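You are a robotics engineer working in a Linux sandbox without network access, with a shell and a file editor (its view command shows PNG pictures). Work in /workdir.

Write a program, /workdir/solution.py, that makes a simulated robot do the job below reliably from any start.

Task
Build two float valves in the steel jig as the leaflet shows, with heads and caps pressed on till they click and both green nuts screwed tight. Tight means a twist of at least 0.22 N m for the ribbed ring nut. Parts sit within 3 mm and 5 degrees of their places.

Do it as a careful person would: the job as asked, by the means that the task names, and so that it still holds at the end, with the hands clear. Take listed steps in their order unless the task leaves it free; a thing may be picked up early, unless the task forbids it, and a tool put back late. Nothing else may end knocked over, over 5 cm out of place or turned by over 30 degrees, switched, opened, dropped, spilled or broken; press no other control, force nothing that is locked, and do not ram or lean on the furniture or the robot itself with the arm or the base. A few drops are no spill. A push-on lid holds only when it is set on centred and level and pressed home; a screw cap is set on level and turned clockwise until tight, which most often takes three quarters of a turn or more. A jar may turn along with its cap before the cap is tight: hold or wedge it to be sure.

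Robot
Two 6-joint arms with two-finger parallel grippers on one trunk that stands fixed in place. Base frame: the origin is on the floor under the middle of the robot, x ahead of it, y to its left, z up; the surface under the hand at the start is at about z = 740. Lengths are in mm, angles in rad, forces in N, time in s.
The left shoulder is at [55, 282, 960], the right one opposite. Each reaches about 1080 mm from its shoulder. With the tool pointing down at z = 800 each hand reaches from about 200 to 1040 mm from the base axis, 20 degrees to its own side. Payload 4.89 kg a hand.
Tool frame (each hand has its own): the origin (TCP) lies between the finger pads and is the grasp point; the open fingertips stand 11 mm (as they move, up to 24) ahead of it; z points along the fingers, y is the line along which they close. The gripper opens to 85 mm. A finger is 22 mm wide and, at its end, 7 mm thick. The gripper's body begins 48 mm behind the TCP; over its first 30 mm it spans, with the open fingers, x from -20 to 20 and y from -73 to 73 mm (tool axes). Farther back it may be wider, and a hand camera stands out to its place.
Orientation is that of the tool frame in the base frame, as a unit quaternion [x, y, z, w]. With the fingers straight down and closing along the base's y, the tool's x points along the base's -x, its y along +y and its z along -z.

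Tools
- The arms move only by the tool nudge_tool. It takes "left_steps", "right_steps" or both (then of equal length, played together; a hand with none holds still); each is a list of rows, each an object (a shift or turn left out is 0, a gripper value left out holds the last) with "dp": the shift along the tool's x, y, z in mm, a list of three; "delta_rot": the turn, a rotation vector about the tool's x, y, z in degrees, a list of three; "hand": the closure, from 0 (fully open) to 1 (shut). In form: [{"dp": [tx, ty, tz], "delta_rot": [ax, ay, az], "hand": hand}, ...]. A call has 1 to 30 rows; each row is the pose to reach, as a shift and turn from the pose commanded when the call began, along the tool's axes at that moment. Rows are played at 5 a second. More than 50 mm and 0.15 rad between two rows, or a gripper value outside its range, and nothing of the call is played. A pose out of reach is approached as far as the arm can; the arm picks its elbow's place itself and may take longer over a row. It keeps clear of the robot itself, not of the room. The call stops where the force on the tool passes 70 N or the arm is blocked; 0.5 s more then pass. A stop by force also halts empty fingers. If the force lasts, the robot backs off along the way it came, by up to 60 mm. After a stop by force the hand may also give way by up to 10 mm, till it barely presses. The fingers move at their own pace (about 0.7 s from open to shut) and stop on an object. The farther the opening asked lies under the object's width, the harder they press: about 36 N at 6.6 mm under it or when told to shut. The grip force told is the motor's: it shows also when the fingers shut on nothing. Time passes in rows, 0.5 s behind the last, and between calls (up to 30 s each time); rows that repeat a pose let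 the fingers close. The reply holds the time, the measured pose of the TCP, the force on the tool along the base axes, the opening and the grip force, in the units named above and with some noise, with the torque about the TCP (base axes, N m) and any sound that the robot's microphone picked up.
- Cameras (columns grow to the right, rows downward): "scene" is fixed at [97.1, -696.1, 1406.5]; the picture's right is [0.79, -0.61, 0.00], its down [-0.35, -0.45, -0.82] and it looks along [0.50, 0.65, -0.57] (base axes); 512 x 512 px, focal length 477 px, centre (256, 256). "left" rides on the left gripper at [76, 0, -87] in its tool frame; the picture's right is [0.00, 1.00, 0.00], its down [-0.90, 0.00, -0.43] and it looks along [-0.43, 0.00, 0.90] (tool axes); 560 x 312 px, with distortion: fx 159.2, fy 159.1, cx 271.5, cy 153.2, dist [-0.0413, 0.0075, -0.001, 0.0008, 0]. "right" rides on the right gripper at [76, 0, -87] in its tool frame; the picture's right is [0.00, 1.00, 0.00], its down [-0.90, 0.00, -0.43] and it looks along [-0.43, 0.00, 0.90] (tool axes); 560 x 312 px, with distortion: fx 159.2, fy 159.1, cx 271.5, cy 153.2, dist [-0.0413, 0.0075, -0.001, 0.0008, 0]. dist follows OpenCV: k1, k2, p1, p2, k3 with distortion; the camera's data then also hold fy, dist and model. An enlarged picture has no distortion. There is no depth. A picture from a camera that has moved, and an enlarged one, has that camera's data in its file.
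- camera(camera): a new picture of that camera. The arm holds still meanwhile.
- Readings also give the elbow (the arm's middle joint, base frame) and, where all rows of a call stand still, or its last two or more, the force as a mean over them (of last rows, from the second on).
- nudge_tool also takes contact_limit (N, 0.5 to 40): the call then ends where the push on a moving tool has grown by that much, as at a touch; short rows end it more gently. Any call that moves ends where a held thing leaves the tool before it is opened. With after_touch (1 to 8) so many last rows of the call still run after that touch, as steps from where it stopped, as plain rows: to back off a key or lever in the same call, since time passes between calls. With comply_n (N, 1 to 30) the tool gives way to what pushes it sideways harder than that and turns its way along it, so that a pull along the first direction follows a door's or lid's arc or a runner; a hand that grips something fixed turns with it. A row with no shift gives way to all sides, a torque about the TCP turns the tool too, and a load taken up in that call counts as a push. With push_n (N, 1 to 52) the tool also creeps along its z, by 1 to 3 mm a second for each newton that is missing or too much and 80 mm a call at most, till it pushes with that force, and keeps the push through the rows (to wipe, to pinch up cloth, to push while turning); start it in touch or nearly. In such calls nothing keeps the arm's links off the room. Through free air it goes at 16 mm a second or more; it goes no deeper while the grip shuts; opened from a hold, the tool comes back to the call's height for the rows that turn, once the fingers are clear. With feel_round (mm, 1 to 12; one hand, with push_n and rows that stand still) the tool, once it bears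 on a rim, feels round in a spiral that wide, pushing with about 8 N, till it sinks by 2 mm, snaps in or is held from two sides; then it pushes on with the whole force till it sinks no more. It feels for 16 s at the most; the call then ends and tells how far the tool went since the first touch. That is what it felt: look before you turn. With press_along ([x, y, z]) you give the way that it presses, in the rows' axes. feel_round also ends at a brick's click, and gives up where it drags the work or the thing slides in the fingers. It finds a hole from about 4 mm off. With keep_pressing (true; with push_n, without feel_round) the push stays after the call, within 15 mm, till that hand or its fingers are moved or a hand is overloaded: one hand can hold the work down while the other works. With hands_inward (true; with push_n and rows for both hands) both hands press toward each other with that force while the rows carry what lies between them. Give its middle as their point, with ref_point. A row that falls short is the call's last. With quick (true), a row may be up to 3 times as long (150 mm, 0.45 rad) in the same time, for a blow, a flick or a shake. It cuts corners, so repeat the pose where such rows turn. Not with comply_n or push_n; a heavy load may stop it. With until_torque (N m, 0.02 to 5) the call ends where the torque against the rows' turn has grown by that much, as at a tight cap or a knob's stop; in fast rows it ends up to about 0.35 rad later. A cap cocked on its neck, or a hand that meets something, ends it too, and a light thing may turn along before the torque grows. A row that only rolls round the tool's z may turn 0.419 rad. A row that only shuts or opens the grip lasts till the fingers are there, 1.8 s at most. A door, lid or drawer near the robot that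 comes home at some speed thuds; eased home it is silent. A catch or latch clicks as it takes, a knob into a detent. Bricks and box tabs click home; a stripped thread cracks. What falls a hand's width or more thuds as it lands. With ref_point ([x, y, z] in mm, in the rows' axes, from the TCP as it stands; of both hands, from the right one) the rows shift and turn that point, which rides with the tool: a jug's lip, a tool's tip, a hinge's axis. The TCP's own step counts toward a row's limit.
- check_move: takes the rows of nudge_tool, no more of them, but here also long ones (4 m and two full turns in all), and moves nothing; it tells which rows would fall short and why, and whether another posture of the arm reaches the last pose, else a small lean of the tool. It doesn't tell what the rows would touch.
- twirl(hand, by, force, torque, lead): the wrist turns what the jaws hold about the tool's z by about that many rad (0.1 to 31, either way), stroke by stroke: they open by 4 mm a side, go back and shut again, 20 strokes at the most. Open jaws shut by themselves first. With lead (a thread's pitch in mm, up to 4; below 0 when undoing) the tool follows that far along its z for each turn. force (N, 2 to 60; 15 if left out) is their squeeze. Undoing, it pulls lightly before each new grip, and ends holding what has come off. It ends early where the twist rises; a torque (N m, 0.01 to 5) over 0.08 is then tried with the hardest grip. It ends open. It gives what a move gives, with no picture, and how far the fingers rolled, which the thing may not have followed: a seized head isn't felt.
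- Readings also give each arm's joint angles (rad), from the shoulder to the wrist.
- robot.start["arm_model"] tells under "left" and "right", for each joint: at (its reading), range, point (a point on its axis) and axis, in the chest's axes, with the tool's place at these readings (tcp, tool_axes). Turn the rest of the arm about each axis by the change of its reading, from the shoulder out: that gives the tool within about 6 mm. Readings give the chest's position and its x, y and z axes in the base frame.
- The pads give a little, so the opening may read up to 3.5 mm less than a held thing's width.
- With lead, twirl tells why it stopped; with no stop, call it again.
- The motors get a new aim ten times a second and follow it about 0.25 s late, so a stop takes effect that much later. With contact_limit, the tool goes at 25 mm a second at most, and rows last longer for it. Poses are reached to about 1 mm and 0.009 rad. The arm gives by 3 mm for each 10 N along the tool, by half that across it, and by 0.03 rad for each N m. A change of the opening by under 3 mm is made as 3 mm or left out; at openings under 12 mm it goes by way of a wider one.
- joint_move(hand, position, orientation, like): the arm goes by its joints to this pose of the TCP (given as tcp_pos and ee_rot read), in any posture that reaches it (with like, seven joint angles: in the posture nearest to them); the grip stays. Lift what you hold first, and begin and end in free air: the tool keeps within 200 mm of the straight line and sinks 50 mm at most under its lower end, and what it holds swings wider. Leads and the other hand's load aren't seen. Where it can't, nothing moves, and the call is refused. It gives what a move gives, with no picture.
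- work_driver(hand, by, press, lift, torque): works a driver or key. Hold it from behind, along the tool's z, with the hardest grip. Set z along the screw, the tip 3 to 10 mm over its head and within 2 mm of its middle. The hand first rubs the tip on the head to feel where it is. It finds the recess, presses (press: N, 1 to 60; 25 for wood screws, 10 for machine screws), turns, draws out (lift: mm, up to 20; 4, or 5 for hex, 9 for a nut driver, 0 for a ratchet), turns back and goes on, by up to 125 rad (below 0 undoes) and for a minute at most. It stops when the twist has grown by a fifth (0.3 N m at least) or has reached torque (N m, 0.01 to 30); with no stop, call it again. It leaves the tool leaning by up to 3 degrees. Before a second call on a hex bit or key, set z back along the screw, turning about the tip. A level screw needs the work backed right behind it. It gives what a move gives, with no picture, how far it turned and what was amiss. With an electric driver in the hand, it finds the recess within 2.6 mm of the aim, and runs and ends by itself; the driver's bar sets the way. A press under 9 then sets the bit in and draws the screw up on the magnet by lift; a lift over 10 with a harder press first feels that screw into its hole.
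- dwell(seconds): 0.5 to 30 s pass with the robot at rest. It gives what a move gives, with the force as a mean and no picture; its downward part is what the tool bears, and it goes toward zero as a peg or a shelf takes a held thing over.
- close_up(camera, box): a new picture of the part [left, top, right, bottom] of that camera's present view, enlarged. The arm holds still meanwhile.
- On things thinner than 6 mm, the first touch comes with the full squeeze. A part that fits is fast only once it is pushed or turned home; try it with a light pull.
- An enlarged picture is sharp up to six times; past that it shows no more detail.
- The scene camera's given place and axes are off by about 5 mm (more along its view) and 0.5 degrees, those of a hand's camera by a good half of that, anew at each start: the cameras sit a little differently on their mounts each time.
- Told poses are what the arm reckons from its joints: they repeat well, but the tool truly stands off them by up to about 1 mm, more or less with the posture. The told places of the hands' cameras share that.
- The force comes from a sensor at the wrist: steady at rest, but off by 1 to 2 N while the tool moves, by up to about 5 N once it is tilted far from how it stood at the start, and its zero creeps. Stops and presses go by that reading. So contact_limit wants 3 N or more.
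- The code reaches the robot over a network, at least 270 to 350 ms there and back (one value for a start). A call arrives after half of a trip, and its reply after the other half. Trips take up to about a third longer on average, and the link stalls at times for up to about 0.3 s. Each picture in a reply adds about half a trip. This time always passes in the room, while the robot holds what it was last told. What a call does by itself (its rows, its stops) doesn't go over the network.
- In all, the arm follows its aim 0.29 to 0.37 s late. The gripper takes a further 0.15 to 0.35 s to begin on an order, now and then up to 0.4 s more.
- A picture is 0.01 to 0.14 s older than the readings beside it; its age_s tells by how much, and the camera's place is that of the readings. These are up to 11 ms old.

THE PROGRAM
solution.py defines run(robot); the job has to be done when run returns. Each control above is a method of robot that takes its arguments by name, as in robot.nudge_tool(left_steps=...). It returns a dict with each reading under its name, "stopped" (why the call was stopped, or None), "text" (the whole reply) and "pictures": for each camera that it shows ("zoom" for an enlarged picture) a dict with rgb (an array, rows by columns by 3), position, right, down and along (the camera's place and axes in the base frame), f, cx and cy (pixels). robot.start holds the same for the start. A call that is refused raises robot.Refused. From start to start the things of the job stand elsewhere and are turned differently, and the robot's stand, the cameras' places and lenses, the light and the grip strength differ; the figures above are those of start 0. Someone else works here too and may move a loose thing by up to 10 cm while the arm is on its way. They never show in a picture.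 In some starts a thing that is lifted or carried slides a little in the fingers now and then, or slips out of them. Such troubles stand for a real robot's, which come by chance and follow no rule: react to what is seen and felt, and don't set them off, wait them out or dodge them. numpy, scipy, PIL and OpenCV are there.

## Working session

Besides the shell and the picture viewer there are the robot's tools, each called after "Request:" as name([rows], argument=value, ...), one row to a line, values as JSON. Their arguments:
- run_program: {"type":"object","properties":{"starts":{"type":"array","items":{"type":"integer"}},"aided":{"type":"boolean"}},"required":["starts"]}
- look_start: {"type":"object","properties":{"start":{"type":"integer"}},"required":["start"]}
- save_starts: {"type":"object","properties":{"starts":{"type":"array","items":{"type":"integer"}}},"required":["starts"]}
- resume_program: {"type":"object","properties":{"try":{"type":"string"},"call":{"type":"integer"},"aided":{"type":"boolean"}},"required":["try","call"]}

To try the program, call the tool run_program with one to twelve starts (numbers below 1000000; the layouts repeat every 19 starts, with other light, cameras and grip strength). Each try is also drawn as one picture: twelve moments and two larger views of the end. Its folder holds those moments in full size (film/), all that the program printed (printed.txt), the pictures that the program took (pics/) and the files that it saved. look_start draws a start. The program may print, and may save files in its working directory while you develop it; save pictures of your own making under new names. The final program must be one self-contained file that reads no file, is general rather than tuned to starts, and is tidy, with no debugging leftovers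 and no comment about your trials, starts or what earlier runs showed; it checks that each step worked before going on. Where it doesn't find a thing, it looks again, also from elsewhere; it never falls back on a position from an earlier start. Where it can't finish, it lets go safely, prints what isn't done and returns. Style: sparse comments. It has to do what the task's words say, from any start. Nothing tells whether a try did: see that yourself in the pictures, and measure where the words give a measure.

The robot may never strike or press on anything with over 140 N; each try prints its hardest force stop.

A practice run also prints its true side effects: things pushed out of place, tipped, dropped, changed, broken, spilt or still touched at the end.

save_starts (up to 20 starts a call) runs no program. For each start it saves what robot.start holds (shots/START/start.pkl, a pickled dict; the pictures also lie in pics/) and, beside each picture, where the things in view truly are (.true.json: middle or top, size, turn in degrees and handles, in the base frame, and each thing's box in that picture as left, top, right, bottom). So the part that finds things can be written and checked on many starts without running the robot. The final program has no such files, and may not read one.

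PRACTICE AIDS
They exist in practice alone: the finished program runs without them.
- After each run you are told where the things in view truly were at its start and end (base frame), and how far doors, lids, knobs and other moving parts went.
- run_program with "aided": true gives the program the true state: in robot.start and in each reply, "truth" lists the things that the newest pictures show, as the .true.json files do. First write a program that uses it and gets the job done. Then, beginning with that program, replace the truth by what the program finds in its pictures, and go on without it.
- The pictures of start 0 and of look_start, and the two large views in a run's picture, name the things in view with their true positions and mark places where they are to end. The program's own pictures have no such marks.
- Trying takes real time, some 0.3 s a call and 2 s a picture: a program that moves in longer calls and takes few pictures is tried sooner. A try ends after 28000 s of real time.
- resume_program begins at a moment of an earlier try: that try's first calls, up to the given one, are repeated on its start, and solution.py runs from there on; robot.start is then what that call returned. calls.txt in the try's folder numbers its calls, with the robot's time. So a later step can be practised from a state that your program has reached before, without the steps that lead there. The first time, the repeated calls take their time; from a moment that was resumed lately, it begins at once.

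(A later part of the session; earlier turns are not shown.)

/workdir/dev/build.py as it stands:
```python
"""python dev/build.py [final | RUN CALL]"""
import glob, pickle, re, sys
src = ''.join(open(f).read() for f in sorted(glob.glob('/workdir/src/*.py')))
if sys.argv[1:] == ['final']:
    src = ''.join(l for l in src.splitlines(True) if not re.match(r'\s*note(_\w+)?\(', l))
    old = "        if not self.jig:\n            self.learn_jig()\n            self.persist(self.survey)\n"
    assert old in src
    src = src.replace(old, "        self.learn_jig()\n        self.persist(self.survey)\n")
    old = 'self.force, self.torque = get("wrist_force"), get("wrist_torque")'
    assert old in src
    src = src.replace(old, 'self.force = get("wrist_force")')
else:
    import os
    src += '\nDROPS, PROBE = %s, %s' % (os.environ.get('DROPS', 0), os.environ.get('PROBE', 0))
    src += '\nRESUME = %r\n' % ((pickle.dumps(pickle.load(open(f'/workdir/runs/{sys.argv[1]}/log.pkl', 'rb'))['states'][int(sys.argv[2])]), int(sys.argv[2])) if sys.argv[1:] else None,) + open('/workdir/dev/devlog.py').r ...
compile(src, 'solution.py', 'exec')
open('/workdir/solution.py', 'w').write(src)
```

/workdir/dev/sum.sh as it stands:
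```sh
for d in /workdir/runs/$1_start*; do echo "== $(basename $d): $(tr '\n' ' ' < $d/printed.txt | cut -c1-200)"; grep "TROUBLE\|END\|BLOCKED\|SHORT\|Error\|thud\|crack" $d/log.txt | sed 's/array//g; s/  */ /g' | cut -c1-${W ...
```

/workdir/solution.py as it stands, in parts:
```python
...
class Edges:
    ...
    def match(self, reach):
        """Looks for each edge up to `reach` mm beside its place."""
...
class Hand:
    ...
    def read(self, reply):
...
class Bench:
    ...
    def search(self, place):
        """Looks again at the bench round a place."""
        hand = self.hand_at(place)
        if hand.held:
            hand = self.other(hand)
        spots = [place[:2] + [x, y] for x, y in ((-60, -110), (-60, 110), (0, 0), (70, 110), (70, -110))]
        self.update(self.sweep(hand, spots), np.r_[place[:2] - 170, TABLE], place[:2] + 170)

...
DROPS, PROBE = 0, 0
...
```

Request:
run_program(starts=[136,141], aided=true)

```text
start 136: the program ran to its end; ended at 1905 s after 1209 calls; force stops 0; side effects: none; picture: runs/064_start136/film.png
truly, at the start (base frame, mm): riser tube middle [718.0, 323.0, 833.0], turned -90.0 degrees; height collar middle [630.0, 240.0, 758.0], turned -90.0 degrees; float guard middle [718.0, 238.0, 764.0], turned -90.0 degrees; ring float middle [739.0, 154.0, 771.0], turned 83.0 degrees; inlet filter middle [543.0, 115.0, 768.0], turned -116.0 degrees; rubber diaphragm middle [468.0, 307.0, 747.0], turned 93.0 degrees; pilot insert middle [545.0, 266.0, 759.0], turned -90.0 degrees; riser tube middle [817.0, -219.0, 809.0], turned 88.0 degrees; height collar middle [630.0, -310.0, 758.0], turned -90.0 degrees; float guard middle [751.0, -305.0, 764.0], turned -111.0 degrees; ring float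 middle [718.0, -400.0, 771.0], turned -90.0 degrees; inlet filter middle [531.0, -431.0, 768.0], turned 162.0 degrees; rubber diaphragm middle [531.0, -200.0, 756.0], turned 90.0 degrees; pilot insert middle [545.0, -284.0, 759.0], turned -90.0 degrees; spout head middle [619.0, 108.0, 762.0], turned -99.0 degrees; ribbed ring nut middle [649.0, 345.0, 754.0], turned 166.0 degrees
truly, at the end (base frame, mm): riser tube middle [610.0, 20.0, 842.0], turned -88.0 degrees; height collar middle [610.0, 19.0, 818.0], turned -86.0 degrees; float guard middle [610.0, 20.0, 848.0], turned -81.0 degrees; ring float middle [610.0, 19.0, 859.0], turned 86.0 degrees; inlet filter middle [610.0, 20.0, 917.0], turned 160.0 degrees; rubber diaphragm middle [610.0, 19.0, 959.0], turned 97.0 degrees; pilot insert middle [611.0, 19.0, 969.0], turned -87.0 degrees; riser tube middle [610.0, -100.0, 842.0], turned 146.0 degrees; height collar middle [610.0, -100.0, 818.0], turned -127.0 degrees; float guard middle [610.0, -101.0, 848.0], turned -114.0 degrees; ring float middle [610.0, -101.0, 859.0], turned -89.0 degrees; rubber diaphragm middle [610.0, -101.0, 959.0], turned 144.0 degrees; pilot insert middle [611.0, -101.0, 969.0], turned -93.0 degrees; spout head middle [610.0, 12.0, 935.0], turned -90.0 degrees; ribbed ring nut middle [610.0, 19.0, 960.0], turned 156.0 degrees; dust cap middle [611.0, 19.0, 979.0], turned -85.0 degrees
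The left valve has all its parts.
The right valve has all its parts.

start 141: the program ran to its end; ended at 1824 s after 1177 calls; force stops 0; side effects: none; picture: runs/064_start141/film.png
truly, at the start (base frame, mm): riser tube middle [768.0, 326.0, 825.0], turned 33.0 degrees; height collar middle [680.0, 190.0, 758.0], turned -90.0 degrees; float guard middle [799.0, 188.0, 764.0], turned -56.0 degrees; ring float middle [808.0, 51.0, 769.0], turned 70.0 degrees; inlet filter middle [701.0, 34.0, 756.0], turned 174.0 degrees; rubber diaphragm middle [568.0, 350.0, 747.0], turned 160.0 degrees; pilot insert middle [595.0, 216.0, 759.0], turned -90.0 degrees; riser tube middle [729.0, -252.0, 831.0], turned 145.0 degrees; height collar middle [680.0, -360.0, 758.0], turned -90.0 degrees; float guard middle [771.0, -342.0, 764.0], turned 22.0 degrees; ring float middle [748.0, -446.0, 771.0], turned 165.0 degrees; inlet filter middle [556.0, -456.0, 768.0], turned -83.0 degrees; rubber diaphragm middle [566.0, -247.0, 753.0], turned 138.0 degrees; pilot insert middle [595.0, -334.0, 759.0], turned -90.0 degrees; spout head middle [680.0, 106.0, 772.0], turned -90.0 degrees; ribbed ring nut middle [672.0, 315.0, 753.0], turned -166.0 degrees
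truly, at the end (base frame, mm): riser tube middle [660.0, -30.0, 842.0], turned 32.0 degrees; height collar middle [660.0, -30.0, 818.0], turned -90.0 degrees; float guard middle [661.0, -30.0, 848.0], turned -53.0 degrees; ring float middle [661.0, -31.0, 859.0], turned 73.0 degrees; inlet filter middle [661.0, -30.0, 917.0], turned -118.0 degrees; rubber diaphragm middle [660.0, -30.0, 959.0], turned 164.0 degrees; pilot insert middle [661.0, -30.0, 969.0], turned -90.0 degrees; riser tube middle [660.0, -150.0, 842.0], turned 149.0 degrees; height collar middle [659.0, -151.0, 818.0], turned -124.0 degrees; float guard middle [659.0, -151.0, 848.0], turned 54.0 degrees; ring float middle [659.0, -150.0, 859.0], turned 166.0 degrees; inlet filter middle [660.0, -150.0, 917.0], turned -82.0 degrees; rubber diaphragm middle [660.0, -151.0, 959.0], turned 144.0 degrees; pilot insert middle [660.0, -150.0, 970.0], turned -93.0 degrees; spout head middle [660.0, -37.0, 935.0], turned -90.0 degrees; ribbed ring nut middle [661.0, -30.0, 960.0], turned 95.0 degrees
The left valve has all its parts.
The right valve has all its parts.
```

```bash
cd /workdir; cmp solution.py final_v1.py; ls runs | tail -4; W=220 bash dev/sum.sh 064
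```

```text
solution.py final_v1.py differ: byte 15539, line 370
063_start141
063_start142
064_start136
064_start141
== 064_start136: The left valve has all its parts. The right valve has all its parts. 
[1209 1905s] END cpu 132.17 real 1346.43 MB 270
== 064_start141: The left valve has all its parts. The right valve has all its parts. 
[205 278s] TROUBLE the collar has gone from between the fingers
[548 752s] TROUBLE the filter has gone from its place
[1177 1824s] END cpu 94.57 real 1174.85 MB 265
```

```bash
cd /workdir && python dev/build.py final && cmp solution.py final_v1.py && echo restored; grep -n "head" runs/064_start136/log.txt | sed 's/array//g; s/  */ /g' | cut -c1-230 | head -40; echo; grep -n -B12 -A10 "filter has gone" runs/064_start141/log.txt | sed 's/array//g; s/  */ /g' | cut -c1-230
```

```text
restored
26:[106 123s] rated [('diaphragm', ([ 530., -200., 756.]), 14, 0.95), ('diaphragm', ([467., 307., 747.]), 2, 1.03), ('float', ([738., 154., 771.]), 0, 1.07), ('float', ([ 717., -400., 771.]), 0, 1.06), ('cap', ([544., 204., 756.])
28:[106 123s] found [('guard', ([717., 238., 764.]), 1, 0.8), ('guard', ([ 750., -305., 764.]), 1, 0.81), ('nut', ([ 629., -230., 755.]), 0, 0.77), ('nut', ([648., 345., 755.]), 0, 0.78), ('cap', ([ 544., -346., 756.]), 1, 0.75), 
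301:[600 824s] fit 57 locate head [ 629.5 -387.1 771.5] tilt 0.0 support 0.76 latest 0.75
302:[600 824s] grip right head top 13 53 [ 629.5 -387.1 806.7] -0.02 0.0
304:[605 831s] fit 58 take head [ 629.5 -387.1 771.3] tilt 0.42 support 0.76 latest 0.73
309:[614 842s] fit 60 hold head [ 655. -124. 986.5] tilt 0.2 support 0.67 latest 0.67
313:[619 851s] set on head right bottom [ 609.8 -100. 913.3] seat 909 drop -2.0 [0. 0.9 1. ]
327:[638 875s] fit 61 inspect head [ 609.1 -100.1 934.9] tilt 0.16 support 0.67 latest 0.63
328:[638 875s] inspect head right [-0.2 -0. -0.1] 0.67 free [ 0.2 -0. -0.8] 0.63 0.7
334:[650 892s] fit 62 locate head [617.9 112.1 767.5] tilt 90.25 support 0.76 latest 0.71
335:[650 892s] grip left head side 10 53 [591.1 116.6 779.2] 171.42 15.34
337:[656 901s] fit 63 take head [617.9 112.1 767.5] tilt 90.31 support 0.76 latest 0.73
339:[662 947s] fit 64 hold head [ 471.3 -116.4 960.1] tilt 89.51 support 0.5 latest 0.5
344:[671 956s] fit 65 locate head [ 471.7 -116.6 960.3] tilt 89.87 support 0.69 latest 0.66
345:[671 956s] grip right head side 10 55 [ 469. -116.5 970.5] 42.69 31.66
347:[677 966s] fit 66 take head [ 471.7 -116.7 960.3] tilt 89.9 support 0.68 latest 0.63
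350:[685 979s] fit 67 hold head [466.9 -37. 984.2] tilt 45.16 support 0.54 latest 0.54
355:[694 990s] fit 68 locate head [467.1 -36.8 983.5] tilt 45.01 support 0.7 latest 0.67
356:[694 990s] grip left head top 13 53 [ 489.4 -25.7 1008.4] 99.6 45.01
358:[702 1001s] fit 69 take head [467.1 -36.7 983.6] tilt 44.79 support 0.69 latest 0.66
364:[714 1018s] fit 71 hold head [660.6 15.9 990.5] tilt 0.43 support 0.73 latest 0.73
368:[722 1032s] set on head left bottom [609.4 19.1 913.6] seat 909 drop -2.0 [-0.9 -2. 1.2]
382:[741 1055s] fit 72 inspect head [609.6 19.6 934.9] tilt 0.16 support 0.68 latest 0.67
383:[741 1055s] inspect head left [ 0.4 -0.1 -0.1] 0.68 free [ 0.1 -0.1 -0.9] 0.74 0.73
387:[747 1063s] fit 73 spout head [609.4 19.7 934.9] tilt 0.23 support 0.72 latest 0.71
394:[755 1077s] fit 74 spout head [609. -99.9 934.9] tilt 0.23 support 0.67 latest 0.66
402:[772 1108s] fit 75 spout head [609. -99.6 934.7] tilt 0.16 support 0.62 latest 0.59
417:[795 1142s] fit 78 mate head [609.5 19.6 934.9] tilt 0.14 support 0.62 latest 0.62
440:[839 1200s] fit 83 mate head [609.1 -99.9 934.9] tilt 0.06 support 0.58 latest 0.52
462:[879 1249s] fit 88 mate head [609.7 19.4 934.7] tilt 0.28 support 0.63 latest 0.63
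488:[929 1310s] fit 94 mate head [ 609.3 -100. 934.8] tilt 0.03 support 0.62 latest 0.56
624:[1165 1822s] fit 117 spout head [609.5 19.6 934.6] tilt 0.2 support 0.66 latest 0.65
632:[1182 1853s] fit 118 spout head [609.3 19.6 934.8] tilt 0.15 support 0.66 latest 0.65
639:[1190 1866s] fit 119 spout head [ 609.4 -100.1 934.6] tilt 0.09 support 0.55 latest 0.64
647:[1207 1898s] fit 120 spout head [ 609.4 -100.2 934.8] tilt 0.2 support 0.66 latest 0.66

266-[531 730s] fit 48 centre filter [ 660.9 -150. 916.9] tilt 0.05 support 0.8 latest 0.8
267-[531 730s] off centre [-16. -21.3] 0.67 0.8
268-[532 730s] way right [([ 681., -105., 995.])]
269-[535 733s] way right [([ 681., -195., 995.])]
270-[537 736s] fit 49 inspect filter [ 660.9 -149.9 916.9] tilt 0.04 support 0.82 latest 0.8
271-[537 736s] inspect filter right [ 0.1 -0.2 0. ] 0.82 free [0.1 0.1 0.2] 0.61 0.82
272-[537 736s] STATE
273-[538 736s] way right [([ 591., -419., 1050.])]
274-[540 740s] way left [([750., 31., 836.]), ([750., 31., 822.])]
275-[543 747s] way left [([705., 51., 822.])]
276-[546 749s] way left [([741., 76., 829.])]
277-[548 752s] fit 50 locate filter [702.4 35.7 757.2] tilt 57.24 support 0.69 latest 0.33
278:[548 752s] TROUBLE the filter has gone from its place
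279-[548 752s] STATE
280-[549 752s] way left [([741., 76., 899.]), ([ 642., -74., 1010.]), ([ 642., -74., 1010.])]
281-[552 759s] way left [([ 642., 146., 1010.])]
282-[555 762s] way left [([ 702., 36., 1010.])]
283-[558 765s] way left [([ 772., 146., 1010.])]
284-[561 768s] way left [([ 772., -74., 1010.])]
285-[563 771s] rated [('filter', ([703., 36., 755.]), 58, 0.97)]
286-[563 771s] rated []
287-[563 771s] found [('filter', ([703., 36., 755.]), 58, 0.68)]
288-[564 771s] way left [([749., 43., 829.]), ([749., 43., 828.])]
```

```bash
cd /workdir && sed -n 1553,1700p solution.py
```

```text
STEREO = [(-20, 45, 0), (-20, -45, 0), (0, 0, 0), (25, 35, -10), (25, -35, -10), (0, 0, -40)]
UPRIGHT = (1.5, 1.5, 0.2, 0.3, 0.3, 2)


def retreat(hand):
    """How far a hand draws back to be clear of the part that it lets go."""
    return hand.grip.depth + hand.held.shape.radius + 25


class Picker(Bench):
    """Picks parts up, and passes them between the hands till one holds them by the top."""

    def __init__(self, robot):
        super().__init__(robot)
        self.failed = []

    def best_grip(self, hand, thing, room=None):
        def extra(grip, pose):
            cost = sum(40 for R in self.failed if norm(pose.R - R) < 0.8)
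            if thing.shape is HEAD and grip.kind == "top":
                cost += 0.004 * wrap(yaw_of(grip.pose.R) - 90) ** 2
            return cost
        return (room or self.room(hand, thing)).best_grip(thing, extra)

    @contextmanager
    def avoiding(self, pose):
        """Makes grips like this pose dearer if there is no way to it."""
        try:
            yield
        except OutOfReach:
            self.failed.append(pose.R)
            raise

    def grip_on(self, hand, thing):
        grip = self.best_grip(hand, thing)[0]
        if grip is None:
            raise Lost(f"there is no way to grip the {thing.shape.name}", thing.middle)
        return grip

    def locate(self, hand, thing):
        """Measures a part from near by, on the bench or in the other hand, and returns the views."""
        grip = self.best_grip(hand, thing)[0]
        if grip:
            above, opening = (thing.pose @ grip.pose).back(approach(thing, grip) + 10), grip.opening
        else:
            above, opening = Pose(thing.middle + Z * (thing.shape.size + 80), DOWN), 60
        with self.avoiding(above):
            views, others = self.look_round(hand, thing, above, STEREO, 3, opening), self.near(hand, thing)
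        if thing in self.loose:
            seen = find_again(thing, views, others)
        else:
            seen = fit(slide(thing.copy(), views, level_shifts(3.6), others), views, others, 2.5, (3, 3, 3, 3, 3, 4))
        if min(seen.support, seen.latest) > 0.42:
            thing.pose = seen.pose
        elif thing in self.loose:
            self.forget(thing)
            raise Lost(f"the {thing.shape.name} has gone from its place", thing.middle)
        return views

    def take(self, hand, thing):
        """Looks at a part and closes the fingers on it."""
        views = self.locate(hand, thing)
        grip = self.grip_on(hand, thing)
        goal = thing.pose @ grip.pose
        above = goal.back(approach(thing, grip))
        with self.avoiding(above):
            self.travel(hand, above, grip.opening)
        hand.settle(above)
        try:
            if hand.feel(goal, 8, 10) and norm(hand.pose.p - goal.p) > 3.5:
                self.failed.append(goal.R)
                raise Lost(f"the fingers met something at the {thing.shape.name}", thing.middle)
            views, others = views + [hand.look(thing.middle, min(2 * thing.shape.size + 20, 110))], self.near(hand, thing)
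            fit(thing, views, others, reach=1.5, freedom=(1, 1, 1, 1, 1, 2))
            if thing.latest < 0.25 and thing in self.loose:
                self.loose.remove(thing)
                raise Lost(f"the {thing.shape.name} has gone from between the fingers", thing.middle)
            if not hand.close_on(grip.width):
                self.failed.append(goal.R)
                raise Lost(f"the fingers didn't close on the {thing.shape.name}", thing.middle)
        except Lost:
            hand.jaws(grip.opening)
            hand.move(above, step=20)
            raise
        hand.held, hand.grip, hand.width = Thing(thing.shape, squared(hand.pose.inv() @ thing.pose, grip)), grip, hand.opening

    def lift(self, hand):
        """Draws a part straight back till it is free."""
        room = self.room(hand)
        goals = [hand.aim.back(by) for by in range(45, 200, 15)]
        hand.move(next((goal for goal in goals if room.gap(goal, hand.opening, hand.held) > 8), goals[0]), step=15)

    def fetch(self, shape):
        """Picks up the handiest loose part of a shape, but first one that is perched on a valve."""
        if not any(thing.shape is shape for thing in self.loose):
            self.survey()
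        options = []
        for thing in [thing for thing in self.loose if thing.shape is shape]:
            near, perched = self.hand_at(thing.middle), any(valve.is_under(thing) for valve in self.valves)
            for hand, more in ((near, 0), (self.other(near), 50)):
                options.append((not perched, self.best_grip(hand, thing)[1] + more, hand, thing))
                if options[-1][1] < np.inf:
                    break
        if not options:
            raise Trouble(f"no {shape.name} was found")
        _, _, hand, thing = min(options, key=lambda option: option[:2])
        self.park(self.other(hand))
        self.take(hand, thing)
        self.loose.remove(thing)
        self.lift(hand)
        return hand

    def feel_hold(self, hand):
        """Finds how the part lies in the fingers now; it may have slid."""
        load = hand.load
        views = [hand.look(load.middle, 2 * load.shape.size + 25)]
        slide(load, views, np.outer(np.arange(-2, 14.1, 0.7), -Z))
        fit(load, views, reach=2.5, freedom=(0.6, 0.3, 4, 0.5, 2, 2), frame=hand.pose.R)
        if load.support > 0.3:
            hand.held.pose = hand.pose.inv() @ load.pose

    def offer(self, giver):
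        """The pose in which one hand shows its part so that the other can take it from above."""
        taker, room, held = self.other(giver), self.room(giver), giver.held
        turns = [turn(Z, -giver.sign * yaw) @ turn(Y, pitch - 90) @ DOWN @ turn(Z, roll)
                 for yaw in (25, 45, 5, 65) for pitch in (0, 15, 30, -15) for roll in (0, 180, 90, -90)]
        tilts = np.array([angle(R @ held.pose.axis, Z) for R in turns]).round(-1)
        best, least = None, np.inf
        for i in np.argsort(tilts, kind="stable"):
            for x, y, z in ((-125, 0, 130), (-125, 50, 160), (-150, 0, 190)):
                pose = Pose(self.jig.p + [x, -giver.sign * y, z], turns[i])
                if least < 50 + 1.2 * tilts[i]:
                    continue
                q, back = (giver.chain.posture(pose.back(by)) for by in (0, retreat(giver) + 10))
                if q is None or back is None or room.arm_gap(back) < 0:
                    continue
                if min(room.gap(pose, giver.opening, held), room.arm_gap(q)) > 12:
                    shown = Room(taker, self.things() + [Thing(giver.body.shape, pose)], giver.chain.balls(q))
                    cost = self.best_grip(taker, Thing(held.shape, pose @ held.pose), shown)[1]
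                    best, least = (pose, cost) if cost < least else (best, least)
                    break
        if best is None:
            raise Trouble(f"the {held.shape.name} can't be handed over")
        return best

    def hand_over(self, giver):
        taker = self.other(giver)
        self.park(taker)
```

```bash
cd /workdir && sed -n 40,52p solution.py; python - <<'E'
import glob,re,collections,os
tot=collections.Counter(); sl=[]
for f in sorted(glob.glob('runs/0[4-6]*_start*/log.txt')):
    src=open(os.path.dirname(f)+'/solution.py').read() if os.path.exists(os.path.dirname(f)+'/solution.py') else ''
    m=re.search(r'DROPS, PROBE = (\S+),',src)
    if m and m.group(1)!='0': continue
    if 'RESUME = None' not in src: continue
    last=None
    for l in open(f):
        m=re.match(r'\[(\d+) \d+s\] grip (\w+) (\w+) (\w+) \d+ \d+ \[\s*(\S+)\s+(\S+)\s+([\d.]+)',l)
        if m:
            air=float(m.group(7))>880 and float(m.group(5))<600
            last=(m.group(3),m.group(4),'air' if air else 'bench',int(m.group(1)))
            tot[last[2]]+=1; tot[last[:3]]+=1
        if 'TROUBLE' in l and 'slip' in l:
            sl.append((f.split('/')[1],last,int(l[1:].split()[0])-last[3]))
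print(tot['air'],tot['bench'],tot['head','top','air'])
for s in sl: print(s)
E
```

```text
    def __init__(self, why, place):
        super().__init__(why)
        self.place = place


class Slipped(Lost):
    """A part has left the fingers."""

    def __init__(self, thing):
        super().__init__(f"the {thing.shape.name} slipped from the fingers", thing.middle)
        self.thing = thing

48 414 17
('047_start76', ('head', 'top', 'bench', 543), 10)
('047_start76', ('insert', 'top', 'bench', 839), 50)
('047_start79', ('guard', 'top', 'bench', 412), 135)
('048_start100', ('tube', 'top', 'bench', 117), 12)
('048_start100', ('tube', 'top', 'air', 226), 67)
('048_start100', ('tube', 'top', 'air', 226), 102)
('048_start100', ('guard', 'top', 'bench', 458), 12)
('048_start100', ('guard', 'top', 'bench', 531), 54)
('048_start100', ('guard', 'top', 'bench', 531), 222)
('048_start100', ('head', 'top', 'bench', 925), 12)
('048_start100', ('head', 'top', 'air', 1080), 108)
('048_start100', ('insert', 'top', 'bench', 1350), 12)
('048_start101', ('guard', 'top', 'bench', 317), 12)
('048_start101', ('guard', 'top', 'bench', 399), 54)
('048_start101', ('head', 'top', 'bench', 705), 12)
('048_start101', ('insert', 'top', 'bench', 986), 56)
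('048_start102', ('tube', 'top', 'bench', 115), 8)
('048_start102', ('tube', 'top', 'air', 220), 100)
('048_start102', ('guard', 'top', 'bench', 435), 12)
('048_start102', ('guard', 'top', 'bench', 586), 140)
('048_start102', ('head', 'top', 'bench', 942), 81)
('048_start102', ('insert', 'top', 'bench', 1154), 9)
('048_start102', ('insert', 'top', 'bench', 1229), 54)
('048_start103', ('tube', 'top', 'bench', 115), 12)
('048_start103', ('tube', 'top', 'bench', 188), 54)
('048_start103', ('guard', 'top', 'bench', 346), 12)
('048_start103', ('guard', 'top', 'bench', 446), 54)
('048_start103', ('guard', 'top', 'bench', 446), 175)
('048_start103', ('insert', 'top', 'bench', 1041), 54)
('048_start104', ('tube', 'top', 'air', 181), 67)
('048_start104', ('guard', 'top', 'bench', 394), 131)
('048_start104', ('head', 'top', 'bench', 656), 10)
('048_start104', ('insert', 'top', 'bench', 896), 12)
('048_start104', ('insert', 'top', 'bench', 969), 53)
('048_start104', ('insert', 'top', 'bench', 969), 242)
('048_start105', ('tube', 'side', 'bench', 160), 6)
('048_start105', ('head', 'top', 'air', 676), 116)
('048_start105', ('insert', 'top', 'bench', 895), 12)
('048_start105', ('insert', 'top', 'air', 1100), 53)
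('048_start105', ('insert', 'top', 'air', 1100), 191)
('048_start106', ('tube', 'top', 'bench', 117), 11)
('048_start106', ('tube', 'top', 'air', 221), 67)
('048_start106', ('guard', 'top', 'bench', 502), 11)
('048_start106', ('guard', 'top', 'air', 605), 131)
('048_start106', ('head', 'top', 'bench', 1037), 77)
('048_start95', ('tube', 'top', 'bench', 117), 12)
('048_start95', ('tube', 'top', 'bench', 197), 52)
('048_start95', ('guard', 'top', 'bench', 382), 12)
('048_start95', ('head', 'top', 'bench', 681), 8)
('048_start96', ('tube', 'top', 'bench', 115), 12)
('048_start96', ('guard', 'top', 'bench', 360), 10)
('048_start96', ('guard', 'top', 'bench', 438), 50)
('048_start96', ('head', 'top', 'bench', 810), 77)
('048_start97', ('tube', 'top', 'bench', 115), 9)
('048_start97', ('tube', 'top', 'air', 214), 65)
('048_start97', ('guard', 'top', 'bench', 438), 12)
('048_start97', ('guard', 'top', 'bench', 517), 134)
('048_start97', ('head', 'top', 'bench', 908), 9)
('048_start97', ('head', 'top', 'air', 1014), 121)
('048_start97', ('insert', 'top', 'bench', 1288), 151)
('048_start98', ('head', 'top', 'bench', 647), 12)
('048_start98', ('head', 'slant', 'bench', 683), 12)
('048_start98', ('head', 'side', 'bench', 722), 191)
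('048_start98', ('insert', 'top', 'bench', 1046), 12)
('048_start98', ('insert', 'top', 'bench', 1128), 47)
('048_start99', ('tube', 'top', 'bench', 115), 8)
('048_start99', ('guard', 'top', 'bench', 358), 12)
('048_start99', ('guard', 'top', 'bench', 438), 51)
('048_start99', ('head', 'top', 'bench', 749), 12)
('062_start123', ('guard', 'top', 'bench', 350), 50)
('062_start127', ('guard', 'top', 'bench', 342), 200)
```

```bash
cd /workdir && python - <<'E'
import glob,re,collections,os
tot=collections.Counter(); sl=[]; n=0
for f in sorted(glob.glob('runs/0[3-6]*_start*/log.txt')):
    run=f.split('/')[1]
    if run[:3] in('047','048'): continue
    src=open(os.path.dirname(f)+'/solution.py').read()
    m=re.search(r'DROPS, PROBE = (\S+),',src)
    if m and m.group(1)!='0' or 'RESUME = None' not in src: continue
    n+=1; last=None
    for l in open(f):
        l=re.sub(r' +',' ',l.replace('array','').replace('[ ','['))
        m=re.match(r'\[(\d+) \d+s\] grip (\w+) (\w+) (\w+) .*?\[ ?([-\d.]+),? ([-\d.]+),? ([\d.]+)',l)
        if m:
            air=float(m.group(7))>880 and float(m.group(5))<620
            last=(m.group(3),m.group(4),'air' if air else 'bench',int(m.group(1)))
            tot[last[2]]+=1; tot[last[:3]]+=1
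        if 'TROUBLE' in l and 'slip' in l:
            sl.append((run,last,int(l[1:].split()[0])-last[3],l.strip()[:70]))
print(n,'tries; grips in air',tot['air'],'bench',tot['bench'],'head top in air',tot['head','top','air'])
for s in sl: print(s)
E
```

```text
40 tries; grips in air 61 bench 635 head top in air 17
('036_start40', ('tube', 'top', 'bench', 92), 6, '[98 145s] TROUBLE the tube slipped from the fingers')
('062_start123', ('float', 'top', 'bench', 388), 12, '[400 600s] TROUBLE the float slipped from the fingers')
('062_start127', ('filter', 'top', 'bench', 535), 7, '[542 744s] TROUBLE the filter slipped from the fingers')
```

```bash
cd /workdir && cmp solution.py final_v1.py && echo "final in place"
```

```text
final in place
```

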